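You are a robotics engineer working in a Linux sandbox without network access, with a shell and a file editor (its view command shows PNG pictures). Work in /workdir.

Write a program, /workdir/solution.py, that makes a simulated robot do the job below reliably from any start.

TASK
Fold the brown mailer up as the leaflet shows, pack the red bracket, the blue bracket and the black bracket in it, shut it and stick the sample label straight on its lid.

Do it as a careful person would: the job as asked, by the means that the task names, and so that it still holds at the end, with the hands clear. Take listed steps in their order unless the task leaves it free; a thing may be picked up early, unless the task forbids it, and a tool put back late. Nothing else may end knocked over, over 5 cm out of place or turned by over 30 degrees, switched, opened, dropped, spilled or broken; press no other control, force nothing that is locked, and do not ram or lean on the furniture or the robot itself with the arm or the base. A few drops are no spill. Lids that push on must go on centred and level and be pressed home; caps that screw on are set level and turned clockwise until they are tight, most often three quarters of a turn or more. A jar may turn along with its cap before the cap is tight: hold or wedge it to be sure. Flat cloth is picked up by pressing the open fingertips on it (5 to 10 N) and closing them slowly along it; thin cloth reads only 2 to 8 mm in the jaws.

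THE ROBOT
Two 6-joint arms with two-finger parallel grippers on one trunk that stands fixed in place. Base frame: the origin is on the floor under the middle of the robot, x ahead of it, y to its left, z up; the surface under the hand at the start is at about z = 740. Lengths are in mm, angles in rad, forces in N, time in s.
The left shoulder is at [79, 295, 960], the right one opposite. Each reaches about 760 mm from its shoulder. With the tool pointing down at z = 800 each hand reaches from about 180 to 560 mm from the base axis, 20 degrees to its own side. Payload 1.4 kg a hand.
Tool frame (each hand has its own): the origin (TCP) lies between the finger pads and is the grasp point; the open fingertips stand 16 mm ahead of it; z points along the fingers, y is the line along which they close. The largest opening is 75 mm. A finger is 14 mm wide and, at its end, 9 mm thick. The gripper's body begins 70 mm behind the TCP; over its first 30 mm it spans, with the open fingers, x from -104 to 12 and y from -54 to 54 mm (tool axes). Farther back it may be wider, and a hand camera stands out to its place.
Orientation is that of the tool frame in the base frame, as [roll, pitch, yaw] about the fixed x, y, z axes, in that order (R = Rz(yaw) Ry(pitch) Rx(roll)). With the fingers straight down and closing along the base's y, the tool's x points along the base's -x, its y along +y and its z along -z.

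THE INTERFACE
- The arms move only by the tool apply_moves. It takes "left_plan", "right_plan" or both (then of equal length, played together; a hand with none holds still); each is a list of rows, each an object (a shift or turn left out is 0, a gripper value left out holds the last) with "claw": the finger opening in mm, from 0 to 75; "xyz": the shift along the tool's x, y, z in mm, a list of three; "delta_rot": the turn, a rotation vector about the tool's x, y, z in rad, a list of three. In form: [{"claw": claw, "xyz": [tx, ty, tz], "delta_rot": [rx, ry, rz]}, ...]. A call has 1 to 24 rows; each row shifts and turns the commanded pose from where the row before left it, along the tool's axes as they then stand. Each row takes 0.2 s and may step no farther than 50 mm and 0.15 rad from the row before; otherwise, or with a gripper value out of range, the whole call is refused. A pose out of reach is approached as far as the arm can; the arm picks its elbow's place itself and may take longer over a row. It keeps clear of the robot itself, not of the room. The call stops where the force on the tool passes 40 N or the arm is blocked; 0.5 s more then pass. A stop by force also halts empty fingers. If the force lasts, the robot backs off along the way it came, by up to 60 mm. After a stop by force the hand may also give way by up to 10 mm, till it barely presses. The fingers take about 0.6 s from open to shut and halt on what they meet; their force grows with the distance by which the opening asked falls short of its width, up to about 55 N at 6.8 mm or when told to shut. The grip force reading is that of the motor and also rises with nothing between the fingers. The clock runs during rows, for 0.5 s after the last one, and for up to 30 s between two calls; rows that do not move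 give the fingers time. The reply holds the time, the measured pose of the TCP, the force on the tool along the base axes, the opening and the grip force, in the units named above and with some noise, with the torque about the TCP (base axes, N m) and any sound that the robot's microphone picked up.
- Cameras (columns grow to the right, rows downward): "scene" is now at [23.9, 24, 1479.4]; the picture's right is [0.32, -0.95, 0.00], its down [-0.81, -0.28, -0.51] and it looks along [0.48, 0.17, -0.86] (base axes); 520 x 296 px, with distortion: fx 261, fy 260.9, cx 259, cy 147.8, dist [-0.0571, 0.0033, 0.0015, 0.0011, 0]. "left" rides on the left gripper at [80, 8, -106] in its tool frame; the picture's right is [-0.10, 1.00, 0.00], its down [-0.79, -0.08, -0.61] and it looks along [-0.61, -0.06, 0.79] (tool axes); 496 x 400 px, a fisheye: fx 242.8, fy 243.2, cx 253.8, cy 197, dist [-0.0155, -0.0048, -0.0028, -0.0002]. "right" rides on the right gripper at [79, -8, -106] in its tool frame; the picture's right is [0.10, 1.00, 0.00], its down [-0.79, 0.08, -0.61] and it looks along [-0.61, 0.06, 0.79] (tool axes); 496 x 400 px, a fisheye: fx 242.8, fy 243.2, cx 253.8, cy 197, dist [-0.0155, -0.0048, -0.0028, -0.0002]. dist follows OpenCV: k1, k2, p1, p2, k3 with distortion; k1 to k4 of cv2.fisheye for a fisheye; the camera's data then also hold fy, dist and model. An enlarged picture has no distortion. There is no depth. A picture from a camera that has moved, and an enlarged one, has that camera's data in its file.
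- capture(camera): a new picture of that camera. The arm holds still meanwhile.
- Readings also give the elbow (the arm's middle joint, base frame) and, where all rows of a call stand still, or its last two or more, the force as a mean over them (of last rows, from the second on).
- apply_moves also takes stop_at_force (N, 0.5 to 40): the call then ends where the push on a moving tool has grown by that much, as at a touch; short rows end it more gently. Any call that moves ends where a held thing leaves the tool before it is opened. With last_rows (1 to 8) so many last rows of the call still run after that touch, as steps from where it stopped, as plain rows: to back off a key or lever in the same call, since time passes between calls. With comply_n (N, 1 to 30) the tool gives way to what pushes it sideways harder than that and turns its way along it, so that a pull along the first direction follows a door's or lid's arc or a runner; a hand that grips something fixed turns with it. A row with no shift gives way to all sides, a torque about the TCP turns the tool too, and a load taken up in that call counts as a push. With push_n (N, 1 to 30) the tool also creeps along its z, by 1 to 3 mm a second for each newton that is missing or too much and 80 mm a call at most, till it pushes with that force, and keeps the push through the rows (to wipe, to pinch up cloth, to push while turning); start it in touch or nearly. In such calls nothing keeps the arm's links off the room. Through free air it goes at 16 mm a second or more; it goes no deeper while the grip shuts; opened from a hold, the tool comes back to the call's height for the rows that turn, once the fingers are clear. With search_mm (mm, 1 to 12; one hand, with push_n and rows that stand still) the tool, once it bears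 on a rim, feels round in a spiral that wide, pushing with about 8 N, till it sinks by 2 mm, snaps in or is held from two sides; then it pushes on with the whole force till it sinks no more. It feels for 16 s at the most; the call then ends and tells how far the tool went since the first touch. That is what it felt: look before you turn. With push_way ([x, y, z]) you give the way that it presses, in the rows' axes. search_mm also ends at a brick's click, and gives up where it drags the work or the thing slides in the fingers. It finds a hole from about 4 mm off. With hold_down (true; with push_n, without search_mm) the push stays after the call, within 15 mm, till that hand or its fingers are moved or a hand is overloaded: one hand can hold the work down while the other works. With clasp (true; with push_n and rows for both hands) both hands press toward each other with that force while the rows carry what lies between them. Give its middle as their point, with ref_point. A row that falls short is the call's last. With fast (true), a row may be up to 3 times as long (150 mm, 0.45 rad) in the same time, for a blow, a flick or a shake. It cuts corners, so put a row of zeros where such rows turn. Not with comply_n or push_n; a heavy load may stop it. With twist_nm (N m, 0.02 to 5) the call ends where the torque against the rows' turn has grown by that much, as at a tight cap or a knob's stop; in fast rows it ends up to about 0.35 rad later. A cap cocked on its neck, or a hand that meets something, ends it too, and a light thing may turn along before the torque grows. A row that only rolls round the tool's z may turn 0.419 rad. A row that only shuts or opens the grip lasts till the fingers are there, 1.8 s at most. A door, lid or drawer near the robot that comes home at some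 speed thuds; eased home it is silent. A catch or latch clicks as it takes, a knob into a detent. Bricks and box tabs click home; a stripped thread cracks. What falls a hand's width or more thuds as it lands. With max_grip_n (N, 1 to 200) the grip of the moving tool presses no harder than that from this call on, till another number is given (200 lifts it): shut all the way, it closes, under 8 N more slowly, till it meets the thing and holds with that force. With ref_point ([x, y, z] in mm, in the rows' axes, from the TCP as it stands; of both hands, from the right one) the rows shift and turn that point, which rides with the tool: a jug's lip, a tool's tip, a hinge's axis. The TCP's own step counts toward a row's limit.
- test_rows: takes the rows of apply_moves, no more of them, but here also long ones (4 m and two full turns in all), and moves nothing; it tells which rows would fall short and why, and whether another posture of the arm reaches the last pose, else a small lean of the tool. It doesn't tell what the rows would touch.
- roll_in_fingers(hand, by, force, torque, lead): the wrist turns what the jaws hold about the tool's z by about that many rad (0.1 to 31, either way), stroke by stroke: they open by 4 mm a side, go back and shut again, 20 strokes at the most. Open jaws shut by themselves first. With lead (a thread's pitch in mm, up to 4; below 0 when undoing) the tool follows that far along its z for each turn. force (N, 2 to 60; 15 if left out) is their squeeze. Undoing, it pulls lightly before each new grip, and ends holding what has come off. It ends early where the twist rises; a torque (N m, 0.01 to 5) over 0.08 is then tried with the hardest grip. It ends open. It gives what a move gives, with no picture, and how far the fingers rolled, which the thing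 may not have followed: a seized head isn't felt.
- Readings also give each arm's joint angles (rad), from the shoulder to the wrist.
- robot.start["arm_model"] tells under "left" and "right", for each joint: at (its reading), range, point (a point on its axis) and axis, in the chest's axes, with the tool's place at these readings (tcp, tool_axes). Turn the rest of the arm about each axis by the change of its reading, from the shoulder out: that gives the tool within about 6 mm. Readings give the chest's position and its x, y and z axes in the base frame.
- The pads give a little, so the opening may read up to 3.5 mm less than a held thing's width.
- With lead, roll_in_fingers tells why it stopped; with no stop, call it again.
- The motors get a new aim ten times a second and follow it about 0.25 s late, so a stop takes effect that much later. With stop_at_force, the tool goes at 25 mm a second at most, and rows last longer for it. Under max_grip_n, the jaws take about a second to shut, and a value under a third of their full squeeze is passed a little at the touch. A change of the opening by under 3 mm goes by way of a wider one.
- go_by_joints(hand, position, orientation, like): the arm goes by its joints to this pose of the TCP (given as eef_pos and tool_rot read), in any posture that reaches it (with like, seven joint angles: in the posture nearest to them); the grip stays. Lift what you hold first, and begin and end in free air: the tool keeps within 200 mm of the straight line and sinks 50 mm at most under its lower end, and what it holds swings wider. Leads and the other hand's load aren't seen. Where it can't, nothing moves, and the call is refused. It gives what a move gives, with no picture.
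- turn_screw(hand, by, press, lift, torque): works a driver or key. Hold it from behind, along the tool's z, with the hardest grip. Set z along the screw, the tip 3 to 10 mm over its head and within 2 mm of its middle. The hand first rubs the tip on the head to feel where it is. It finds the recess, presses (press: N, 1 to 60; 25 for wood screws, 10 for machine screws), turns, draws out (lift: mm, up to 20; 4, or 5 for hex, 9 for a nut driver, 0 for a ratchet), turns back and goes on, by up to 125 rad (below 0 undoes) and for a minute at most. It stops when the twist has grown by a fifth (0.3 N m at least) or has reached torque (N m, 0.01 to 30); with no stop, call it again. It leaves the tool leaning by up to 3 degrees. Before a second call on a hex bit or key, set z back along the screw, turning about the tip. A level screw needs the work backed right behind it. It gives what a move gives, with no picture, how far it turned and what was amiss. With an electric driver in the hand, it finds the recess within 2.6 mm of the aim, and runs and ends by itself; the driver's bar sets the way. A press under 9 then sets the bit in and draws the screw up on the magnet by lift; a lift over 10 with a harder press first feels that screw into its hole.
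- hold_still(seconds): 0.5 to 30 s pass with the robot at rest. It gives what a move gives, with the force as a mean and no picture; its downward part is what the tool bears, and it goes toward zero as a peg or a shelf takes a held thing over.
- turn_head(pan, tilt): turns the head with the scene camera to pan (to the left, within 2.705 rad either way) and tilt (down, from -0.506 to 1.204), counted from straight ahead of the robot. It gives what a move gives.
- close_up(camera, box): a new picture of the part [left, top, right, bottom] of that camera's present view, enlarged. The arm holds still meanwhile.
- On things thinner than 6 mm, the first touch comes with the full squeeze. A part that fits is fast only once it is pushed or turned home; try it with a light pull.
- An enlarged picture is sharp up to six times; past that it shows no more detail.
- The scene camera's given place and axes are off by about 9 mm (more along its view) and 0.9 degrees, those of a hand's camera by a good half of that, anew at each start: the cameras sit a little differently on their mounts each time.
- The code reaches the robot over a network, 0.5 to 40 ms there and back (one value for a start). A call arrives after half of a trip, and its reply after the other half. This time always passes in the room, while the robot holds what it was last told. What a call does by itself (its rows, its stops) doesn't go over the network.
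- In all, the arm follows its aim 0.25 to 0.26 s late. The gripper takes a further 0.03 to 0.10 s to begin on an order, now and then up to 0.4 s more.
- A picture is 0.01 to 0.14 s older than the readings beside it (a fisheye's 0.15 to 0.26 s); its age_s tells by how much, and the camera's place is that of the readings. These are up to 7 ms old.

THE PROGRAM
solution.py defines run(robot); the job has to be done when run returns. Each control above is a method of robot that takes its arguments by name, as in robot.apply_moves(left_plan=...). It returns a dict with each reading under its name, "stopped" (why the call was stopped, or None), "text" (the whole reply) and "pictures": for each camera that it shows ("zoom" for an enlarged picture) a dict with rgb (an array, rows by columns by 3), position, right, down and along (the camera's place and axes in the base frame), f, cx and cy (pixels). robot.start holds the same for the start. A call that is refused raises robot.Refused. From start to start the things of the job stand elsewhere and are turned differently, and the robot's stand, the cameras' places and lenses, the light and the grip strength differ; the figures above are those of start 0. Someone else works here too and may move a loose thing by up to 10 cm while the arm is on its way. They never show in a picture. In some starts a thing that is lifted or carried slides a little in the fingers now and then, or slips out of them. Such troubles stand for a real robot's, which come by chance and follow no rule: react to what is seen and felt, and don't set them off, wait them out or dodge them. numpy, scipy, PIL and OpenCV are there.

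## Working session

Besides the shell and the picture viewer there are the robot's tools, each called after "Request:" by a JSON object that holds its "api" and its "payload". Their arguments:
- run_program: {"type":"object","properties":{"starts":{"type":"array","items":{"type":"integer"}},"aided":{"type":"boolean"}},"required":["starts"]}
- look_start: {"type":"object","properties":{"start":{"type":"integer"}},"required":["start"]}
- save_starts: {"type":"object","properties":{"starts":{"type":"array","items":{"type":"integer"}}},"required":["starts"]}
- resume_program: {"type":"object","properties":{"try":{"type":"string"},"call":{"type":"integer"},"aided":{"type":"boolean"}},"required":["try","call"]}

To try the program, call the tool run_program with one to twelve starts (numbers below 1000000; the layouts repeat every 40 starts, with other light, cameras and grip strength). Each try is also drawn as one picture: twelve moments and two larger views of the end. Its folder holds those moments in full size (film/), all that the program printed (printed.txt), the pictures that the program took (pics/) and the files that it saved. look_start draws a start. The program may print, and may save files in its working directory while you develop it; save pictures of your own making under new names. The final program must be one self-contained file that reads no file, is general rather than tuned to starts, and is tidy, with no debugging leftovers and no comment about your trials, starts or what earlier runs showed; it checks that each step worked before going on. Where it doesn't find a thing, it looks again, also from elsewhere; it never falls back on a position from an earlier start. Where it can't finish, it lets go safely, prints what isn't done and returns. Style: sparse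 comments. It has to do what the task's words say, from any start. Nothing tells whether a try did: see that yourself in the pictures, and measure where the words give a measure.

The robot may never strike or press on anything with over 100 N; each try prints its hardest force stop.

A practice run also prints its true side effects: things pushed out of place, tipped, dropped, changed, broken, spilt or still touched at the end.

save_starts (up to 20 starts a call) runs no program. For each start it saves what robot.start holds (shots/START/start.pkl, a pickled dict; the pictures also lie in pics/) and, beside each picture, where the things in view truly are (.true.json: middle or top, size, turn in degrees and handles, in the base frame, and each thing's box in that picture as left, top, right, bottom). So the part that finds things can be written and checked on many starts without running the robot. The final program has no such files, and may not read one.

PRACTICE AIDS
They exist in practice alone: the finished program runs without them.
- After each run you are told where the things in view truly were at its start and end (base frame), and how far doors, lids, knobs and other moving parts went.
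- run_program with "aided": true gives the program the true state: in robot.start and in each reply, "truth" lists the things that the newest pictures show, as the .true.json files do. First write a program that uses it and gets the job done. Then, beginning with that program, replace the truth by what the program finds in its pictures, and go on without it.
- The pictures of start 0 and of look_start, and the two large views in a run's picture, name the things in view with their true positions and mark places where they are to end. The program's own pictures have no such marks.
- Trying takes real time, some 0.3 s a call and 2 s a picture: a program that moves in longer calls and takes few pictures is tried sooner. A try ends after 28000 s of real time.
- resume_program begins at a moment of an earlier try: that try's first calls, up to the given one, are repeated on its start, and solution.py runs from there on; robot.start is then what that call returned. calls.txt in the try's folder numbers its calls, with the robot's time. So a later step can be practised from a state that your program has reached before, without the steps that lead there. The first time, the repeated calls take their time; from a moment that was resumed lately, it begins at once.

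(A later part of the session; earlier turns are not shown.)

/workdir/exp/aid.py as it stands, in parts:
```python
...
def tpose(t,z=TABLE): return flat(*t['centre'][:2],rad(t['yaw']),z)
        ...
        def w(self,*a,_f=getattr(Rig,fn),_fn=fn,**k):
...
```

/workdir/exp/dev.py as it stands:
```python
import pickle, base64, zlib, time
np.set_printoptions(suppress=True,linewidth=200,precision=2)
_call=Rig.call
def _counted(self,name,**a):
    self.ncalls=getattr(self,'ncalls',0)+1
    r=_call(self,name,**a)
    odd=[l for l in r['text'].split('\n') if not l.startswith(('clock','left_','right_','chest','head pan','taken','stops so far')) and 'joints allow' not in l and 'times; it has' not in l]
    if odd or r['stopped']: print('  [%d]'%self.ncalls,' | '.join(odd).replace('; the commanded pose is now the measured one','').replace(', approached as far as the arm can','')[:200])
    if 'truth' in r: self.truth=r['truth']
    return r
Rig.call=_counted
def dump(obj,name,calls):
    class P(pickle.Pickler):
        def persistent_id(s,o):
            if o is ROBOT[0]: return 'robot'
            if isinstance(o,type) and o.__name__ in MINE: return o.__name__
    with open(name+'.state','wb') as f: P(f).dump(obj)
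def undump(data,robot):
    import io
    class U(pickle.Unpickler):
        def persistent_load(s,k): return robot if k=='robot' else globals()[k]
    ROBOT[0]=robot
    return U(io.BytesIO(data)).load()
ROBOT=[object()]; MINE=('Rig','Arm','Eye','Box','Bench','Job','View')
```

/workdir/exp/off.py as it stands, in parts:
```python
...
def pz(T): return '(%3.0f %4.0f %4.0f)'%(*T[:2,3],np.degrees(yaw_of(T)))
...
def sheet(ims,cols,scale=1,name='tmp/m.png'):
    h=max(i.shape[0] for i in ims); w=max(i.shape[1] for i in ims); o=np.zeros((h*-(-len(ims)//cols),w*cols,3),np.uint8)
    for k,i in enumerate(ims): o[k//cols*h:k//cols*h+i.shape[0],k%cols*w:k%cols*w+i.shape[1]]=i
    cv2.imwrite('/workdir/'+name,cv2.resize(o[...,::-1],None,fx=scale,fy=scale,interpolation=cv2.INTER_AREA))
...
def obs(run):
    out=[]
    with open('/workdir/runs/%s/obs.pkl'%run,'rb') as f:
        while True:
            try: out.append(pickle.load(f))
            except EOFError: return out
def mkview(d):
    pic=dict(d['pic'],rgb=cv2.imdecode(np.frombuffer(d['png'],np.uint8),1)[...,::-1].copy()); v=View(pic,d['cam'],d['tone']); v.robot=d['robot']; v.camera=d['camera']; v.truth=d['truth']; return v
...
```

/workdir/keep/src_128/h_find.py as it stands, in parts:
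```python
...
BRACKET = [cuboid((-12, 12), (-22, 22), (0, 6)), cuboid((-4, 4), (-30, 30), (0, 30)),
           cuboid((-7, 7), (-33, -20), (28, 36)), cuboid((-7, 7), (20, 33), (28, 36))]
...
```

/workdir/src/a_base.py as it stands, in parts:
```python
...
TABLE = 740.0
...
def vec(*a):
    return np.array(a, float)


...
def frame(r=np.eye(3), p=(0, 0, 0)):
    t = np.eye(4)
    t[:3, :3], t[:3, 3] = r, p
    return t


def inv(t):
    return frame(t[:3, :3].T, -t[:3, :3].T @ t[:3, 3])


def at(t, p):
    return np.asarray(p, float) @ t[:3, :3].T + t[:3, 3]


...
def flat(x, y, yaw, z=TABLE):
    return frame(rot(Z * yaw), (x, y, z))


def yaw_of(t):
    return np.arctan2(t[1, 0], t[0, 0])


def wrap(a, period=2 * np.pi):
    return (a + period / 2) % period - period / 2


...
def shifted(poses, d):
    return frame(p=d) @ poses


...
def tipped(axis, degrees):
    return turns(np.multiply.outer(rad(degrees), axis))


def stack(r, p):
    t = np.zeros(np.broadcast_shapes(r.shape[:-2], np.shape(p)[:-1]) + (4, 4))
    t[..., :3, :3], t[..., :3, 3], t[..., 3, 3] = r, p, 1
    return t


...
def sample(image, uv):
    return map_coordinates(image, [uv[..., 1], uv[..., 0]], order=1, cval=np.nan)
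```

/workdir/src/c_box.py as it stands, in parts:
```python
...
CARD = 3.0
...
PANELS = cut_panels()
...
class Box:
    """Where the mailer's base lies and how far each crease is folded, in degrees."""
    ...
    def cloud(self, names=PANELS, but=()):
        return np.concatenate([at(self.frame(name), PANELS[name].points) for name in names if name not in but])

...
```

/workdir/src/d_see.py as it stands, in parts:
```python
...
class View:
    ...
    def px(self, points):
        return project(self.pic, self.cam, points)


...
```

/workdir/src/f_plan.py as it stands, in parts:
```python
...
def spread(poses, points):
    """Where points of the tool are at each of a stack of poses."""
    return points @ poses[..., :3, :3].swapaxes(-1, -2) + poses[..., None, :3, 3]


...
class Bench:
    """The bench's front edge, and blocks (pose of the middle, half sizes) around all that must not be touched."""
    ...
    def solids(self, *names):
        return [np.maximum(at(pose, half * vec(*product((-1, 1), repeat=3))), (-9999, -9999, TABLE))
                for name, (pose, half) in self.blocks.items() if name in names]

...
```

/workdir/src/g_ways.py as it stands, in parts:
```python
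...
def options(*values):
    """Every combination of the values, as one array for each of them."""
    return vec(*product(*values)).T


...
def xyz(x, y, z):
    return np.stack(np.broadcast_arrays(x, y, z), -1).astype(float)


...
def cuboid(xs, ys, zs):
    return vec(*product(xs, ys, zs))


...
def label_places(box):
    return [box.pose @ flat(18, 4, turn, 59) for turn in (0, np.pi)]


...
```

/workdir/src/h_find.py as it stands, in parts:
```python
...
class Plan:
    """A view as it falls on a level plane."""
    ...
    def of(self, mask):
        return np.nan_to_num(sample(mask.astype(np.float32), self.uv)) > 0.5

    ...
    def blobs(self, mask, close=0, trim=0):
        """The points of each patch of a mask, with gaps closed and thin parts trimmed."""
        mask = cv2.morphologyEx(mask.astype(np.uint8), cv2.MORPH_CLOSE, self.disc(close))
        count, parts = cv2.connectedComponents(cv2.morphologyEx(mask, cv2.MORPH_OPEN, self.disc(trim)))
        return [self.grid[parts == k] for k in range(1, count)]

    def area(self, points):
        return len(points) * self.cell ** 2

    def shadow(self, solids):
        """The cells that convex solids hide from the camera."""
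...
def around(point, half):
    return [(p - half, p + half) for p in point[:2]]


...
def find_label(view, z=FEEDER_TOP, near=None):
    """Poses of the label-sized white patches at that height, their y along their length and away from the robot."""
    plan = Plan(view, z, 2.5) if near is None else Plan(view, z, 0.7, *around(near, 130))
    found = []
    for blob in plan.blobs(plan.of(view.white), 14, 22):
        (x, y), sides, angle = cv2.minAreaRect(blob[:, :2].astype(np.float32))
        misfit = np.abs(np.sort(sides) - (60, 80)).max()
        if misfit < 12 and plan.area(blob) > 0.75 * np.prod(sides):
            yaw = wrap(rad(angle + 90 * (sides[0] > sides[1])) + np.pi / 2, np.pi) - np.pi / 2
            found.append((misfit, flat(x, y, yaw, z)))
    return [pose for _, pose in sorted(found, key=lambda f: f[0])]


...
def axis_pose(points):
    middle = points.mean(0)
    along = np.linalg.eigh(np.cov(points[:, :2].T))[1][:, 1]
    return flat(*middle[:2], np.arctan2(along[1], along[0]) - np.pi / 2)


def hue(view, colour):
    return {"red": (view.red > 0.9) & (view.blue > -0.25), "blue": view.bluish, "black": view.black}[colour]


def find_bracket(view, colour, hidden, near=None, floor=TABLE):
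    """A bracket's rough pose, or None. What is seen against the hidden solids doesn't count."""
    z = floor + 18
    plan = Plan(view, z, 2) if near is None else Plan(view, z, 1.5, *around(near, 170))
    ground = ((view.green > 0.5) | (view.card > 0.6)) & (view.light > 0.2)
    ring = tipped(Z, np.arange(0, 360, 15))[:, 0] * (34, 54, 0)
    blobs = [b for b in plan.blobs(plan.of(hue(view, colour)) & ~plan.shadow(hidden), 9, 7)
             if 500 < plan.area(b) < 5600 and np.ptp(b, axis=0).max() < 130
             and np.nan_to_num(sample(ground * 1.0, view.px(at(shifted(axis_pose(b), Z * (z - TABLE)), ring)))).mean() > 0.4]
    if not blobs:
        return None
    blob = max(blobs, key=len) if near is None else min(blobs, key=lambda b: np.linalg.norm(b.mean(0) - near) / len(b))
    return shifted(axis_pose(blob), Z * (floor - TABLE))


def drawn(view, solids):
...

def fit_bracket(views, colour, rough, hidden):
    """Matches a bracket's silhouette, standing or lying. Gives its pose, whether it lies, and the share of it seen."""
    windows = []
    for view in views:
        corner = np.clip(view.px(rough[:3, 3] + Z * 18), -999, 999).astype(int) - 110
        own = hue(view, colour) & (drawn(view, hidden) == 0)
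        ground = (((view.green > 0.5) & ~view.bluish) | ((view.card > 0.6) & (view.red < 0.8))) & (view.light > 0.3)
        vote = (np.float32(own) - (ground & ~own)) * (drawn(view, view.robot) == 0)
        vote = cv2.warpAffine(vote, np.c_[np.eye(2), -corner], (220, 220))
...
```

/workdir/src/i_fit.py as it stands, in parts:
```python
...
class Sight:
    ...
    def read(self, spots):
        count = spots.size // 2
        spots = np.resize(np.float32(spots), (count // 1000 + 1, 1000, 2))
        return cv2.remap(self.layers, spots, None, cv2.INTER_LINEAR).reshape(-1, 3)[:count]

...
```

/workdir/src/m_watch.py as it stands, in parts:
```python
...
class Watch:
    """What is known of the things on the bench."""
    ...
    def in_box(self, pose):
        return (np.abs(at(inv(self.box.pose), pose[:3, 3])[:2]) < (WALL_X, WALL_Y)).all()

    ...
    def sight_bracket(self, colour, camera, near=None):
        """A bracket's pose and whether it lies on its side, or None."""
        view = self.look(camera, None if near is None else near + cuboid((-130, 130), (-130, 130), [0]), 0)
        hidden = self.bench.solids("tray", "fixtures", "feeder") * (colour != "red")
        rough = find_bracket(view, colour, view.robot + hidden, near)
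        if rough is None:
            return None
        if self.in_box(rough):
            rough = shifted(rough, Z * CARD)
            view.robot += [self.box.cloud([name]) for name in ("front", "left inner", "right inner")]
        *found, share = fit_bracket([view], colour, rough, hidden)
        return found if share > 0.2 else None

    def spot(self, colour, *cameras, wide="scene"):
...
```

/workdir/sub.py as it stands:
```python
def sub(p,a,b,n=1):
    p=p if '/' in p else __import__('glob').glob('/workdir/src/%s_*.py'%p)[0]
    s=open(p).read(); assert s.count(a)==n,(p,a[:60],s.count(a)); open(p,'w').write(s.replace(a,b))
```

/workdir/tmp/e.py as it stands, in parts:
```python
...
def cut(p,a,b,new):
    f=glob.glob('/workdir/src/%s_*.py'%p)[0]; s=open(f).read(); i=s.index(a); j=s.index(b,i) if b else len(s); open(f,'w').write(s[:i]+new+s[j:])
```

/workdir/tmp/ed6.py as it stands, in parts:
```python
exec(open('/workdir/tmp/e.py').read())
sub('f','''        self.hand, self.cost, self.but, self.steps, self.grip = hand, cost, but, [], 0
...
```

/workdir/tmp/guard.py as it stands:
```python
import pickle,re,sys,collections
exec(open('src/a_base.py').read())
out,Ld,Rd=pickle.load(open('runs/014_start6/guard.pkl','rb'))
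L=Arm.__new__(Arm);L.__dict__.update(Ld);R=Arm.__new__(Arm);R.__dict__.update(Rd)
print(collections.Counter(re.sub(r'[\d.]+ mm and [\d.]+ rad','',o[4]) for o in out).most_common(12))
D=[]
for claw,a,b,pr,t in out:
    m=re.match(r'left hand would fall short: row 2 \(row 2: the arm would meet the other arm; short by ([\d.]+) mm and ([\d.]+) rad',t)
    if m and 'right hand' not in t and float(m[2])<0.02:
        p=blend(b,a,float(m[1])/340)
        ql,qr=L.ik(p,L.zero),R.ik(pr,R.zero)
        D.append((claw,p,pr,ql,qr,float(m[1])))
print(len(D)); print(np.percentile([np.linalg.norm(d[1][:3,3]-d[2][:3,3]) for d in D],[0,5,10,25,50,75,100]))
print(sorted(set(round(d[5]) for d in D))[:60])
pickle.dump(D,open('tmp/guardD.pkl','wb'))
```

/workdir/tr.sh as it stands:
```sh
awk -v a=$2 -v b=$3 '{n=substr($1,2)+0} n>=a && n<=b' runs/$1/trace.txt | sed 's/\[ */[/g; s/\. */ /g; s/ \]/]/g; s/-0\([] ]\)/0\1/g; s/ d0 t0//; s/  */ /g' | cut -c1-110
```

View /workdir/tmp/m.png

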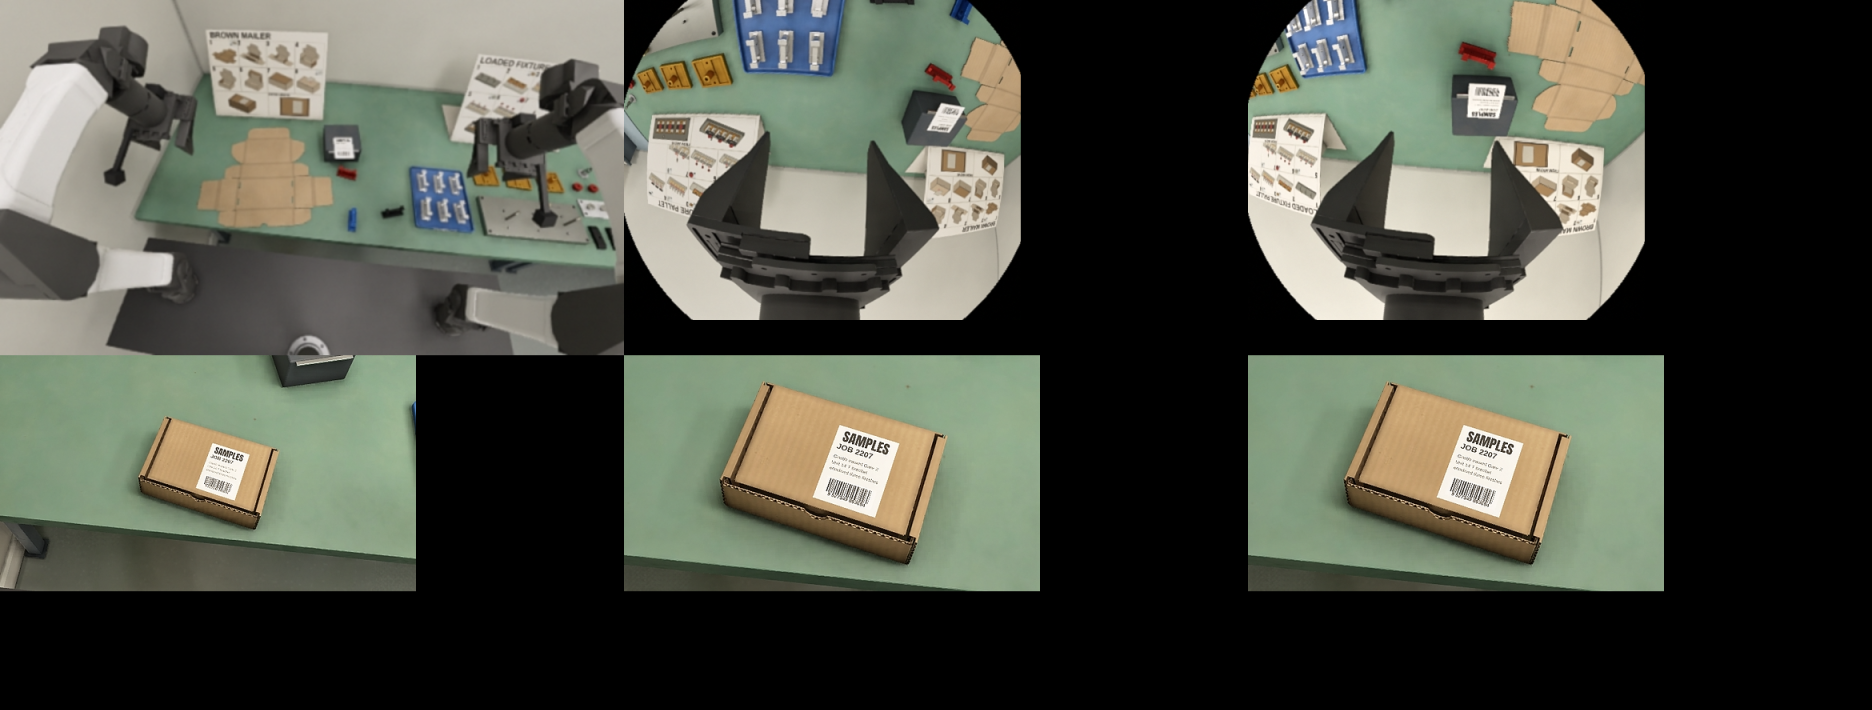

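```bash
cd /workdir; cat > tmp/a1.py <<'E'
exec(open('/workdir/exp/off.py').read())
O=[o for o in obs('131_start53') if o['kind']=='sight_bracket']
ims=[]
for o in O:
    v=mkview(o['views'][0]); c=o['args'][0]
    if v.camera!='scene' or o['found'] is not None: continue
    t=[t for t in v.truth if t['name']==c+' bracket'][0]; P=tpose(t); cc=v.px(P[:3,3]+Z*18).astype(int)
    s=(slice(cc[1]-7,cc[1]+8),slice(cc[0]-10,cc[0]+11))
    print(c,o['args'],o['views'][0]['tone']); 
    if c=='black': print((v.light[s]*100).astype(int)); print((v.red[s]*10).astype(int)[4:11]);print((v.blue[s]*10).astype(int)[4:11])
    else: print((v.red[s]*10).astype(int)); print((v.blue[s]*10).astype(int)[4:11])
    plan=Plan(v,TABLE+18,2); print([(plan.area(b),b.mean(0).round()) for b in plan.blobs(plan.of(hue(v,c)),9,7) if np.linalg.norm(b.mean(0)-P[:3,3])<80])
E
OMP_NUM_THREADS=1 python3 tmp/a1.py
cat > tmp/a2.py <<'E'
exec(open('/workdir/exp/off.py').read())
for run in ('131_start46','131_start49','131_start78'):
  O=[o for o in obs(run) if o['kind']=='box']; o=O[-1]; v=mkview(o['views'][0]); box=Box(o['true'][0],o['true'][1]); place=label_places(box)[0]
  plan=Plan(v,place[2,3],0.7,*around(place[:3,3],130)); print(o['views'][0]['tone'])
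  P=at(place,cuboid((-25,0,25),(-10,-5,0),[0])); print([np.round(sample(a,v.px(P)),2) for a in (v.light,v.card,v.green)])
  P=at(place,cuboid((-65,-50),(-10,-5,0),[0])); print([np.round(sample(a,v.px(P)),2) for a in (v.light,v.card,v.green)])
  for b in plan.blobs(plan.of(v.white),14,22): print(plan.area(b),cv2.minAreaRect(b[:,:2].astype(np.float32)))
E
OMP_NUM_THREADS=1 python3 tmp/a2.py
```

```text
red ('red', 'scene') (np.float32(-0.18924189), np.float32(-0.16518116), np.float32(119.518524))
[[ 0  0  0  0  0  0  0  0  0  0  0  0  0  0  0  0  0  0  0  0  0]
 [ 0  0  0  0  1  1  0  0  0  0  0  0  0  0  0  0  0  0  0  0  0]
 [ 0  0  0  1  3  3  2  0  0  0  0  0  0  0  0  0  0  0  0  0  0]
 [ 0  0  1  3  6  6  4  2  0  0  0  0  0  0  0  0  0  0  0  0  0]
 [ 0  0  2  5  8  9  7  5  3  2  1  0  0  0  0  0  0  0  0  0  0]
 [ 0  0  3  6 10 11 10  8  6  5  3  3  2  1  1  1  1  1  0  0  0]
 [ 0  1  3  8 13 13 12 10  9  8  7  6  5  3  3  3  4  3  1  0  0]
 [ 0  1  4 11 20 16 16 16 13 11 11  9  8  7  7  7  8  6  3  0  0]
 [ 0  2  5 13 21 17 20 24 21 17 16 13 12 11 11 12 10  7  3  1  0]
 [ 0  2  7 14 19 20 21 22 24 24 23 19 19 18 17 17 13  7  3  1  0]
 [ 0  2  7 12 13 15 15 15 17 22 22 26 29 29 24 21 15  7  3  1  0]
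 [ 0  1  3  5  7  9 12 13 13 13 15 17 19 20 20 20 15  7  2  0  0]
 [ 0  0  1  1  3  4  5  7  8 10 12 13 13 13 15 17 12  5  2  0  0]
 [ 0  0  0  0  0  1  1  2  3  4  6  7  9  9 11 12  8  4  1  0  0]
 [ 0  0  0  0  0  0  0  0  0  1  2  2  3  5  5  6  5  3  1  0  0]]
[[ 0  0  0  0  0  0  0  0  0  0  0  0  0  0  0  0  0  0  0  0  0]
 [ 0  0  0  0  0  0  0  0  0  0  0  0  0  0  0  0  0  0  0  0  0]
 [ 0  0  0  0  0  0  0  0  0  0  0  0  0  0  0  0  0  0  0  0  0]
 [ 0  0  0 -1 -3 -1 -1 -1  0  0  0  0  0  0  0  0  0  0  0  0  0]
 [ 0  0  0 -1 -3  0 -2 -5 -3 -1  0  0  0  0  0  0  0  0  0  0  0]
 [ 0  0  0  0 -2  0 -1 -3 -5 -3 -2 -1 -2 -2 -1 -1  0  0  0  0  0]
 [ 0  0 -1 -1  0  0  0  0 -1 -1 -1 -2  1  1 -3 -5 -2  0  0  0  0]]
[(1572, array([465., -69., 758.]))]
black ('black', 'scene') (np.float32(-0.18924189), np.float32(-0.16518116), np.float32(119.518524))
[[ 98  99  99  99 100 100 100 100  98  98  99  99 100  99  99 100 101 100 101 100  99]
 [ 99  99  99 100  98  99  99  99  99  96  97  98  97  95  98  98 100 100 100  99  99]
 [ 99  98  97  98  97  95  95  97  95  94  93  93  93  92  92  94  98  99 100  99  99]
 [ 97  96  97  96  95  93  92  93  92  91  90  90  89  91  90  92  95  97  95  97  98]
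 [ 95  95  95  95  93  92  92  91  90  88  89  89  88  88  89  88  76  66  59  80  96]
 [ 95  95  95  93  93  92  91  90  90  88  88  87  87  85  85  82  52  32  32  66  94]
 [ 92  93  93  93  87  78  77  88  88  85  81  80  74  67  59  48  24  16  19  46  87]
 [ 90  88  89  84  53  34  41  70  68  60  51  43  36  32  30  25  15  16  30  47  76]
 [ 83  75  72  66  34  17  20  33  31  28  24  19  17  19  22  20  15  20  49  73  87]
 [ 67  44  33  27  16  20  20  15  12  12  12  11  10  11  12  11  10  20  53  80  89]
 [ 57  25   8   8  10  17  18  12   5   7   7  11  11  13  12  14  11  13  38  71  86]
 [ 65  32   8   6   9  12  14  10  10  11  13  13  14  15  17  18  19  17  33  68  86]
 [ 73  43  14   8  13  13  14  13  15  17  19  20  23  25  29  36  44  47  61  80  87]
 [ 79  54  25  14  16  20  22  23  27  32  39  45  52  58  61  66  70  75  84  87  90]
 [ 83  68  42  30  34  39  48  52  60  66  71  71  74  76  77  78  80  82  88  90  90]]
[[ 0  0  0  0  0  0  0  0  0  0  0  0  0  0  0  0  0  0  0  0  0]
 [ 0  0  0  0  0  0  0  0  0  0  0  0  0  0  0  0  0  0  0  0  0]
 [ 0  0  0  0  0  0  0  0  0  0  0  0  0  0  0  0  0  0  0  0  0]
 [ 0  0  0  0  0  0  0  0  0  0  0  0  0  0  0  0  0  0  0  0  0]
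 [ 0  0  0  0  0  0  0  0  0  0  0  0  0  0  1  1  1  0  0  0  0]
 [ 0  0  0  0  0  0  1  1  0  0  0  0  1  1  1  1  0  0  0  0  0]
 [ 0  0 -2 -1  0  1  2  1  1  1  1  1  1  1  1  1  0 -1  0  0  0]]
[[ 0  0  0  0  0  0  0  0  0  0  0  0  0  0  0  0  0  0  0  0  0]
 [ 0  0  0  0  0  0  0  0  0  0  0  0  0  0  0  0  0  0  0  0  0]
 [ 0  0  0  0  0  0  0  0  0  0  0  0  0  0  0  0  0  0 -1  0  0]
 [ 0  0  0  0  0  0  0  0  0  0  0  0  0  0  0  0  0  0  0  0  0]
 [ 0  0  0  0  0  0  0  0  0  0  0  0  0  0  0  0  0  0  0  0  0]
 [ 0  0  0  0  0  0  0  0  0  0  0  0  0  0  1  1  0  0  0  0  0]
 [ 0  0 -1 -1  0  1  1  1  0  0  0  1  1  1  1  1  0 -1  0  0  0]]
[(1264, array([ 338., -215.,  758.]))]
(np.float32(-0.16161656), np.float32(-0.20321798), np.float32(131.77779))
[array([1.66, 1.77, 1.64, 1.25, 1.55, 1.83, 1.85, 1.85, 1.84], dtype=float32), array([ 0.18,  0.16,  0.25,  0.02, -0.03, -0.13, -0.15, -0.15, -0.14], dtype=float32), array([0.07, 0.08, 0.03, 0.05, 0.06, 0.05, 0.03, 0.05, 0.05], dtype=float32)]
[array([1.19, 1.2 , 1.19, 1.17, 1.19, 1.21], dtype=float32), array([1.1 , 1.11, 1.11, 1.22, 1.16, 1.15], dtype=float32), array([-0.03, -0.02, -0.02,  0.04,  0.03,  0.04], dtype=float32)]
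5333.159999999999 ((373.2033996582031, -11.267032623291016), (60.920928955078125, 97.61318969726562), 76.32868957519531)
(np.float32(-0.20285511), np.float32(-0.1740284), np.float32(129.11111))
[array([1.2 , 1.2 , 1.21, 1.81, 1.83, 1.52, 1.82, 1.81, 1.65], dtype=float32), array([ 1.14,  1.15,  1.14, -0.08, -0.07, -0.05, -0.07, -0.07, -0.07], dtype=float32), array([ 0.07,  0.05,  0.02, -0.  ,  0.02,  0.02,  0.03, -0.  ,  0.03], dtype=float32)]
[array([1.22, 1.23, 1.22, 1.2 , 1.21, 1.22], dtype=float32), array([1.08, 1.06, 1.09, 1.18, 1.16, 1.15], dtype=float32), array([-0.01, -0.03, -0.03,  0.05,  0.03,  0.06], dtype=float32)]
4975.949999999999 ((424.2919006347656, -44.87290573120117), (61.5692024230957, 84.69837951660156), 68.55228424072266)
(np.float32(-0.1990943), np.float32(-0.1873684), np.float32(128.59259))
[array([1.62, 1.64, 1.84, 1.57, 1.85, 1.9 , 1.91, 1.91, 1.91], dtype=float32), array([ 0.36,  0.35,  0.2 , -0.08, -0.08, -0.12, -0.12, -0.11, -0.12], dtype=float32), array([-0.  , -0.06, -0.05, -0.01, -0.02, -0.04, -0.04, -0.04, -0.04], dtype=float32)]
[array([1.26, 1.27, 1.28, 1.23, 1.25, 1.28], dtype=float32), array([1.09, 1.07, 1.07, 1.17, 1.16, 1.13], dtype=float32), array([-0.04, -0.05, -0.07,  0.05,  0.03,  0.02], dtype=float32)]
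4871.579999999999 ((367.8799743652344, -45.27731704711914), (60.82434844970703, 82.62506866455078), 74.24883270263672)
```

```bash
cd /workdir; cat > tmp/a1.py <<'E'
exec(open('/workdir/exp/off.py').read())
ims=[]
for run in ('131_start53','131_start76','131_start78'):
 O=[o for o in obs(run) if o['kind']=='sight_bracket']
 for o in O:
    v=mkview(o['views'][0]); c=o['args'][0]
    t=[t for t in v.truth if t['name']==c+' bracket']
    if not t: print(run,o['call'],c,v.camera,'not in truth', o['found'] is not None); continue
    t=t[0]; P=tpose(t); G=o['gauge'] if o['gauge'] is not None else np.eye(4); P=G@P
    if o['found'] is not None and np.linalg.norm((o['found'][0]-P)[:2,3])<10: continue
    b=Bench(); b.blocks=o['blocks']; hid=b.solids('tray','fixtures','feeder')
    z=TABLE+18; plan=Plan(v,z,2); ground=((v.green>0.5)|(v.card>0.6))&(v.light>0.2); ring=tipped(Z,np.arange(0,360,15))[:,0]*(34,54,0)
    near=lambda m:[(plan.area(b),np.ptp(b,axis=0).max(),round(np.nan_to_num(sample(ground*1.0,v.px(at(shifted(axis_pose(b),Z*(z-TABLE)),ring)))).mean(),2)) for b in plan.blobs(m,9,7) if np.linalg.norm(b.mean(0)-P[:3,3])<70]
    m=plan.of(hue(v,c))
    print(run,o['call'],c,v.camera,len(o['args']),pz(P),t['tilt'],'found',o['found'] and pz(o['found'][0]),near(m),near(m&~plan.shadow(v.robot)),near(m&~plan.shadow(hid)))
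    cc=np.clip(v.px(P[:3,3]+Z*18).astype(int),0,480); im=np.pad(v.pic['rgb'],((100,300),(100,300),(0,0)))[cc[1]:cc[1]+200,cc[0]:cc[0]+200].copy(); cv2.circle(im,(100,100),3,(255,255,0))
    if o['found']: cv2.circle(im,tuple(map(int,v.px(o['found'][0][:3,3]+Z*18)-cc+100)),3,(255,0,255))
    ims.append(im)
sheet(ims[:21],7,1)
E
OMP_NUM_THREADS=1 python3 tmp/a1.py
```

```text
131_start53 72 red scene 2 (474 -72 -11) 0 found None [(1572, np.float64(54.0), np.float64(0.96))] [(1572, np.float64(54.0), np.float64(0.96))] [(1572, np.float64(54.0), np.float64(0.96))]
131_start53 77 blue scene 2 (312 -95 -91) 0 found (298 -94 91) [(1484, np.float64(70.0), np.float64(1.0))] [(1484, np.float64(70.0), np.float64(1.0))] [(1484, np.float64(70.0), np.float64(1.0))]
131_start53 79 black scene 2 (350 -219 17) 0 found None [(1264, np.float64(64.0), np.float64(1.0))] [(1264, np.float64(64.0), np.float64(1.0))] [(1264, np.float64(64.0), np.float64(1.0))]
131_start53 81 black right 2 (350 -219 17) 0 found None [(156, np.float64(28.0), np.float64(0.54)), (20, np.float64(4.0), np.float64(0.54)), (140, np.float64(24.0), np.float64(0.53))] [(156, np.float64(28.0), np.float64(0.54)), (20, np.float64(4.0), np.float64(0.54)), (140, np.float64(24.0), np.float64(0.53))] [(156, np.float64(28.0), np.float64(0.54)), (20, np.float64(4.0), np.float64(0.54)), (140, np.float64(24.0), np.float64(0.53))]
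131_start53 84 black left 2 (350 -219 17) 0 found None [] [] []
131_start53 87 black right 2 (350 -219 17) 0 found None [] [] []
131_start53 90 black left 2 (350 -219 17) 0 found None [(644, np.float64(44.0), np.float64(0.71))] [(644, np.float64(44.0), np.float64(0.71))] [(644, np.float64(44.0), np.float64(0.71))]
131_start76 592 blue scene 3 (649 22 37) 0 found None [(1012, np.float64(60.0), np.float64(1.0))] [(1012, np.float64(60.0), np.float64(1.0))] [(1012, np.float64(60.0), np.float64(1.0))]
131_start76 593 blue scene 2 (649 22 37) 0 found None [(756, np.float64(50.0), np.float64(0.99))] [(756, np.float64(50.0), np.float64(0.99))] [(756, np.float64(50.0), np.float64(0.99))]
131_start76 628 blue scene 3 (649 22 37) 0 found None [] [] []
131_start76 629 blue scene not in truth False
131_start76 721 blue left 3 (376 44 92) 0 found None [(668, np.float64(54.0), np.float64(0.95))] [(668, np.float64(54.0), np.float64(0.95))] [(668, np.float64(54.0), np.float64(0.95))]
131_start76 722 blue scene 3 (376 44 92) 0 found None [(384, np.float64(22.0), np.float64(0.55))] [] [(384, np.float64(22.0), np.float64(0.55))]
131_start76 727 blue left 3 (376 44 92) 0 found None [(668, np.float64(52.0), np.float64(0.88))] [(668, np.float64(52.0), np.float64(0.88))] [(668, np.float64(52.0), np.float64(0.88))]
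131_start76 728 blue scene 3 (376 44 92) 0 found None [(360, np.float64(22.0), np.float64(0.49))] [] [(360, np.float64(22.0), np.float64(0.49))]
131_start76 747 blue left 3 (381 27 91) 0 found (422 7 42) [(1036, np.float64(56.0), np.float64(0.93))] [(1036, np.float64(56.0), np.float64(0.93))] [(1036, np.float64(56.0), np.float64(0.93))]
131_start76 749 blue left 3 (381 27 91) 0 found None [(856, np.float64(60.0), np.float64(0.97))] [(856, np.float64(60.0), np.float64(0.97))] [(856, np.float64(60.0), np.float64(0.97))]
131_start76 750 blue scene 3 (381 27 91) 0 found None [(1020, np.float64(44.0), np.float64(0.51))] [] [(1020, np.float64(44.0), np.float64(0.51))]
131_start76 756 blue left 3 (381 27 91) 0 found None [(964, np.float64(56.0), np.float64(0.88))] [(964, np.float64(56.0), np.float64(0.88))] [(964, np.float64(56.0), np.float64(0.88))]
131_start78 76 black scene 2 (407 -167 7) 0 found (417 -169 8) [(1840, np.float64(64.0), np.float64(1.0))] [(1840, np.float64(64.0), np.float64(1.0))] [(1840, np.float64(64.0), np.float64(1.0))]
131_start78 690 red left 3 (323 -171 -11) 0 found (321 -190 -12) [(240, np.float64(24.0), np.float64(0.93)), (944, np.float64(52.0), np.float64(0.93))] [(240, np.float64(24.0), np.float64(0.93)), (944, np.float64(52.0), np.float64(0.93))] [(240, np.float64(24.0), np.float64(0.93)), (944, np.float64(52.0), np.float64(0.93))]
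131_start78 716 red left 3 (393 23 78) 0 found None [(20, np.float64(4.0), np.float64(0.98)), (716, np.float64(52.0), np.float64(0.92))] [(700, np.float64(52.0), np.float64(0.93))] [(20, np.float64(4.0), np.float64(0.98)), (716, np.float64(52.0), np.float64(0.92))]
131_start78 717 red scene 3 (393 23 78) 0 found None [(172, np.float64(16.0), np.float64(0.45))] [] [(172, np.float64(16.0), np.float64(0.45))]
131_start78 724 red left 3 (393 23 78) 0 found None [(20, np.float64(4.0), np.float64(0.97)), (664, np.float64(52.0), np.float64(0.98))] [(652, np.float64(50.0), np.float64(0.99))] [(20, np.float64(4.0), np.float64(0.97)), (664, np.float64(52.0), np.float64(0.98))]
131_start78 725 red scene 3 (393 23 78) 0 found None [(120, np.float64(12.0), np.float64(0.42))] [] [(120, np.float64(12.0), np.float64(0.42))]
131_start78 750 black left 3 (414 -169 7) 0 found (431 -202 30) [(1236, np.float64(60.0), np.float64(0.96))] [(1236, np.float64(60.0), np.float64(0.96))] [(1236, np.float64(60.0), np.float64(0.96))]
131_start78 752 black left 3 (414 -169 7) 0 found None [(1004, np.float64(56.0), np.float64(0.97))] [(1004, np.float64(56.0), np.float64(0.97))] [(1004, np.float64(56.0), np.float64(0.97))]
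131_start78 753 black scene 3 (414 -169 7) 0 found None [(32, np.float64(6.0), np.float64(0.09)), (268, np.float64(24.0), np.float64(0.42)), (156, np.float64(22.0), np.float64(0.5))] [] [(32, np.float64(6.0), np.float64(0.09)), (268, np.float64(24.0), np.float64(0.42)), (156, np.float64(22.0), np.float64(0.5))]
131_start78 760 black left 3 (414 -169 7) 0 found None [(264, np.float64(20.0), np.float64(0.88))] [(264, np.float64(20.0), np.float64(0.88))] [(264, np.float64(20.0), np.float64(0.88))]
131_start78 761 black scene 3 (414 -169 7) 0 found None [(508, np.float64(60.0), np.float64(0.5)), (32, np.float64(6.0), np.float64(0.62)), (1052, np.float64(66.0), np.float64(0.14)), (80, np.float64(12.0), np.float64(0.0))] [] [(508, np.float64(60.0), np.float64(0.5)), (32, np.float64(6.0), np.float64(0.62)), (1052, np.float64(66.0), np.float64(0.14)), (80, np.float64(12.0), np.float64(0.0))]
```

View /workdir/tmp/m.png

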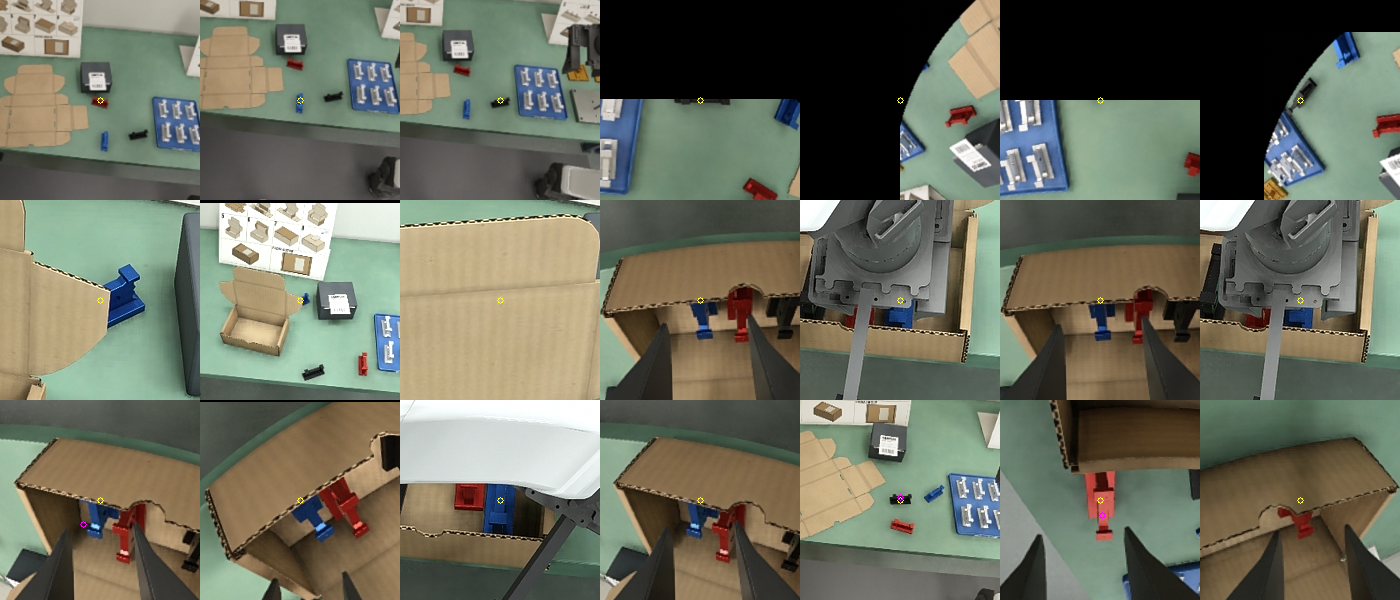

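```bash
cd /workdir; cat > tmp/ed1.py <<'E'
exec(open('/workdir/tmp/e.py').read())
cut('h','def fit_bracket(',None,'''def fit_bracket(view, colour, starts, hidden, screens):
    """Matches a bracket's silhouette from each of the starts: a pose, and whether it lies on its side.
    The first is favoured. Gives the best of them, and the share of it that is seen."""
    corner = np.clip(view.px(starts[-1][0][:3, 3] + Z * 18), -999, 999).astype(int) - 130
    own = hue(view, colour) & (drawn(view, hidden + view.robot) == 0)
    ground = (((view.green > 0.5) & ~view.bluish) | ((view.card > 0.6) & (view.red < 0.8))) & (view.light > 0.3)
    vote = np.where(own, 0.9, (-0.1 - ground) * (drawn(view, view.robot + screens) == 0) - 0.01)
    vote = cv2.warpAffine(np.float32(vote), np.c_[np.eye(2), -corner], (260, 260))

    def votes(poses, shape):
        for solids in np.int32(8 * np.clip(view.px(spread(poses[:, None], shape)) - corner, -999, 999)):
            mask = np.zeros(vote.shape, np.uint8)
            for solid in solids:
                cv2.fillConvexPoly(mask, cv2.convexHull(solid), 1, shift=3)
            yield cv2.sumElems(vote * mask)[0], cv2.countNonZero(mask)

    fits, grid = [], options(*[range(-2, 3)] * 3)
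    for pose, lies in starts:
        for x, y, yaw in np.multiply.outer((6, 2.5, 1), grid):
            poses = pose @ stack(tipped(Z, yaw * 2), xyz(x, y * 1.5, 0))
            gain, area = vec(*votes(poses, BRACKET[lies])).T
            k = np.argmax(gain * (1 - 0.002 * np.linalg.norm([x, y, yaw], axis=0)))
            pose = poses[k]
        fits.append((gain[k] * (0.95 - 0.07 * lies if fits else 1), pose, lies, gain[k] / max(area[k], 1)))
    return max(fits, key=lambda fit: fit[0])[1:]
''') if 0 else None
s=open('/workdir/src/h_find.py').read()
i=s.index('def fit_bracket(')
s=s[:i]+'''def fit_bracket(view, colour, starts, hidden, screens):
    """Matches a bracket's silhouette from each of the starts: a pose, and whether it lies on its side.
    The first is favoured. Gives the best of them, and the share of it that is seen."""
    corner = np.clip(view.px(starts[-1][0][:3, 3] + Z * 18), -999, 999).astype(int) - 130
    own = hue(view, colour) & (drawn(view, hidden + view.robot) == 0)
    ground = (((view.green > 0.5) & ~view.bluish) | ((view.card > 0.6) & (view.red < 0.8))) & (view.light > 0.3)
    vote = np.where(own, 0.9, (-0.1 - ground) * (drawn(view, view.robot + screens) == 0) - 0.01)
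    vote = cv2.warpAffine(np.float32(vote), np.c_[np.eye(2), -corner], (260, 260))

    def votes(poses, shape):
        for solids in np.int32(8 * np.clip(view.px(spread(poses[:, None], shape)) - corner, -999, 999)):
            mask = np.zeros(vote.shape, np.uint8)
            for solid in solids:
                cv2.fillConvexPoly(mask, cv2.convexHull(solid), 1, shift=3)
            yield cv2.sumElems(vote * mask)[0], cv2.countNonZero(mask)

    fits, grid = [], options(*[range(-2, 3)] * 3)
    for pose, lies in starts:
        for x, y, yaw in np.multiply.outer((6, 2.5, 1), grid):
            poses = pose @ stack(tipped(Z, yaw * 2), xyz(x, y * 1.5, 0))
            gain, area = vec(*votes(poses, BRACKET[lies])).T
            k = np.argmax(gain - 0.002 * np.abs(gain).max() * np.linalg.norm([x, y, yaw], axis=0))
            pose = poses[k]
        fits.append((gain[k] * (0.95 - 0.07 * lies if fits else 1), pose, lies, gain[k] / max(area[k], 1)))
    return max(fits, key=lambda fit: fit[0])[1:]
'''
s=s.replace('''    for blob in plan.blobs(plan.of(view.white), 14, 22):
        (x, y), sides''','''    for blob in (b for least in (0, 1.45) for b in plan.blobs(plan.of(view.white & (view.light > least)), 14, 22)):
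        (x, y), sides''')
s=s.replace("def find_bracket(view, colour, hidden, near=None, floor=TABLE):","def find_bracket(view, colour, hidden, near=None):").replace("    z = floor + 18\n","    z = TABLE + 18\n").replace("return shifted(axis_pose(blob), Z * (floor - TABLE))","return axis_pose(blob)")
open('/workdir/src/h_find.py','w').write(s)
sub('m','''        if self.in_box(rough):
            rough = shifted(rough, Z * CARD)
            view.robot += [self.box.cloud([name]) for name in ("front", "left inner", "right inner")]
        *found, share = fit_bracket([view], colour, rough, hidden)
        return found if share > 0.2 else None
''','''        if near is None:
            return rough, False
        rough = shifted(rough, Z * CARD * self.in_box(rough))
        starts = [(self.brackets[colour], self.lies[colour])] if colour in self.brackets else []
        starts += [(rough, False), (rough, True), (rough @ flat(0, 0, np.pi, 0), True)]
        ends = view.cam[:3, 3], rough[:3, 3] + Z * 18
        screens = [self.box.cloud([name]) for name in PANELS if at(inv(self.box.frame(name)), ends)[:, 2].prod() < 0]
        *found, share = fit_bracket(view, colour, starts, hidden, screens)
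        return found if share > 0.15 else None
''')
E
cp -r src keep/src_131b; python3 tmp/ed1.py; cat tmp/e.py
cat > tmp/bv3.py <<'E'
exec(open('/workdir/exp/off.py').read())
E=[];E0=[];ims=[];t0=time.time(); rng=np.random.default_rng(0)
for n in (46,49,78,76,47,53,40):
  box=None
  for o in obs('131_start%d'%n):
    if o['kind']=='box': box=Box(o['true'][0],o['true'][1])
    if o['kind']!='sight_bracket' or len(o['args'])<3: continue
    c=o['args'][0]; v=mkview(o['views'][0]); t=[t for t in v.truth if t['name']==c+' bracket']
    if not t or box is None: continue
    P=o['gauge']@tpose(t[0]); w=Watch.__new__(Watch); w.box=box; w.bench=Bench(); w.bench.blocks=o['blocks']; w.look=lambda *a:v
    w.brackets={c:P@flat(*rng.normal(size=2)*3,rng.normal()*.06,0)}; w.lies={c:False}
    f=w.sight_bracket(c,v.camera,w.brackets[c][:3,3])
    if f is None: print(n,o['call'],c,v.camera,'none',o['found'] is None); continue
    e=inv(P)@f[0]; a=np.degrees(wrap(yaw_of(e),np.pi)); E.append([*e[:2,3],a])
    if np.abs(e[:2,3]).max()>5 or abs(a)>8 or f[1]: print(n,o['call'],c,v.camera,e[:2,3].round(),a.round(),f[1],t[0]['tilt'])
print(len(E),np.percentile(np.abs(E),[50,90],0),(time.time()-t0)/len(E))
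E
OMP_NUM_THREADS=1 python3 tmp/bv3.py; python3 lg.py 131:76 570 900; python3 lg.py 131:78 660 800
```

```text
import sys,glob; sys.path.insert(0,'/workdir')
from sub import sub
def cut(p,a,b,new):
    f=glob.glob('/workdir/src/%s_*.py'%p)[0]; s=open(f).read(); i=s.index(a); j=s.index(b,i) if b else len(s); open(f,'w').write(s[:i]+new+s[j:])
46 597 red right [-3.  6.] 1.0 False 0
49 555 blue right [-0.  6.] 3.0 False 0
49 579 red right [0. 6.] 2.0 False 0
49 603 black right [-1. -5.] 1.0 False 0
78 716 red left none True
78 717 red scene none True
78 724 red left none True
78 725 red scene none True
78 750 black left [ 9. 29.] -38.0 False 0
78 752 black left [ 9. 28.] -34.0 False 0
78 753 black scene none True
78 760 black left none True
78 761 black scene none True
78 784 blue right [-1.  5.] 1.0 False 0
76 628 blue scene none True
76 722 blue scene none True
76 727 blue left none True
76 728 blue scene none True
76 750 blue scene none True
40 671 blue right [-0.  8.] 2.0 False 0
91 [[0.92 1.66 0.88]
 [2.19 3.97 3.03]] 0.2536125366504376
== 131:76 ; [579] heard: click, click; #582 ro=90 rt=81 ri=105 rfe=82; ERR#582 rfe:82/90; #590 lfe=84 ri=100 rfe=90
pack #590 1456s; no blue bracket in scene; no blue bracket in scene; place (460 30 -80) 14 ['-99'] 2s; #597 lw=-3
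WTT pack brackets: fingers missed black bracket; withdraw #614; #622 (456 27 -78) d4 lw=-0
pack #626 1518s; no blue bracket in scene; no blue bracket in scene; place (400 80 -90) 21 ['-19'] 9s; #633 front=87; #644 (388 78 -90) d12; #655 tuck=3
pack #668 1603s
pack #694 1642s
pack #718 1684s; no blue bracket in left; no blue bracket in scene; no blue bracket in left; no blue bracket in scene
WTT pack brackets: fingers missed blue bracket; withdraw #732
pack #744 1730s; blue bracket in left off [-21. -41.] -49.0; no blue bracket in left; no blue bracket in scene; no blue bracket in left
WTT pack brackets: fingers missed blue bracket; withdraw #761; [764] left arm can't take that pose from this posture 0.0; #769 (399 67 -91) d15 tuck=0
pack #774 1787s
== 131:78 ; #673 (391 -24 -100) d10; red bracket in left off [ 2. -18.] -1.0
pack #710 1813s; no red bracket in left; no red bracket in scene; red bracket in scene off [0. 7.] 2.0; no red bracket in left; no red bracket in scene
pack #745 1877s; black bracket in left off [ 13. -35.] 24.0; no black bracket in left; no black bracket in scene; no black bracket in left; no black bracket in scene
pack #781 1943s; blue bracket in right off [-2. 5.] 2.0
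```

```bash
cd /workdir; bash tr.sh 131_start76 590 622; bash tr.sh 131_start76 694 760; ls runs/131_start76/film; cat > tmp/a1.py <<'E'
exec(open('/workdir/exp/off.py').read())
ims=[]
for run,calls in (('131_start78',(750,752)),('131_start76',range(594,625))):
  for o in obs(run):
    if o['call'] in calls:
      for d in o['views'][:2]:
        v=mkview(d); ims.append(v.pic['rgb']); print(o['call'],o['kind'],o.get('args',[0])[0],v.camera,[(t['name'],t['centre'],t['yaw']) for t in v.truth if 'black' in t['name']])
sheet(ims[:12],4,0.7)
E
OMP_NUM_THREADS=1 python3 tmp/a1.py
```

```text
#599 m l [-31 -68 39] err [-3 -9 0] [-2 -1 0] w26 2/26 g0 F4 
#600 m l [-32 -68 37] err [-4 -8 -2] [-2 0 0] w26 2/26 g0 F2 
#601 g l [-31 -66 37] err [-3 -7 -2] [-1 0 0] w2 1/0 g52 F2 
#602 m l [123 -86 39] err [1 -7 0] [-1 0 0] w2 0/0 g52 F7 
#603 g l [-30 -65 40] err [-2 -6 1] [-1 1 0] w26 2/26 g0 F1 
#604 m l [-30 -68 83] err [-2 -6 -1] [-1 1 0] w26 2/26 g0 F3 
#612 m l [56 -89 29] err [4 -2 11] [0 -1 0] w38 6/38 g1 F6 
#613 m l [57 -86 27] err [4 1 9] [1 -1 0] w38 3/38 g1 F7 
#614 g l [42 -92 10] err [-11 -4 -8] [-1 2 0] w0 0/0 g37 F2 
#699 m l [57 260 18] err [-4 0 0] [-1 0 0] w38 5/38 g0 F5 
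#700 m l [59 258 15] err [-1 -3 -3] [-1 0 0] w38 5/38 g0 F5 
#701 g l [60 261 17] err [0 0 -2] [0 0 0] w12 8/0 g52 F3 
#702 m l [58 260 84] err [-2 -1 -4] [-1 0 0] w12 9/0 g52 F3 
#708 m l [34 -15 18] err [-8 -15 0] [-2 2 0] w12 9/0 g52 F1 
#709 g l [35 -14 18] err [-7 -14 0] [-2 1 0] w24 6/25 g0 F1 
#710 m l [36 -52 83] err [-6 -8 4] [-2 1 0] w24 6/25 g0 F5 
#730 m l [32 -16 36] err [-1 -1 19] [0 0 0] w47 7/48 g0 F11 
#731 m l [32 -17 35] err [-2 -1 18] [0 1 0] w47 7/48 g1 F19 
#732 g l [32 -11 35] err [-2 4 18] [2 1 0] w0 0/0 g40 F19 
#759 m l [53 -11 32] err [3 0 12] [1 -1 0] w38 0/38 g0 F8 
#760 m l [57 -5 32] err [6 6 12] [1 -2 0] w38 0/38 g0 F10 
00_0s.png
01_35s.png
02_84s.png
03_127s.png
04_212s.png
05_344s.png
06_519s.png
07_643s.png
08_796s.png
09_1044s.png
10_1208s.png
11_1354s.png
750 sight_bracket black left [('black bracket', [407.0, -167.0, 758.0], 7.0)]
752 sight_bracket black left [('black bracket', [407.0, -167.0, 758.0], 7.0)]
594 sight_bracket black scene [('black bracket', [378.0, -39.0, 758.0], -154.0)]
597 box 0 scene [('black bracket', [378.0, -39.0, 758.0], -154.0)]
597 box 0 left [('black bracket', [378.0, -39.0, 758.0], -154.0)]
608 box 0 scene [('black bracket', [378.0, -39.0, 758.0], -154.0)]
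608 box 0 left [('black bracket', [378.0, -39.0, 758.0], -154.0)]
610 sight_bracket black left [('black bracket', [378.0, -39.0, 758.0], -154.0)]
622 box 0 scene [('black bracket', [404.0, -73.0, 758.0], -159.0)]
622 box 0 left [('black bracket', [404.0, -73.0, 758.0], -159.0)]
```

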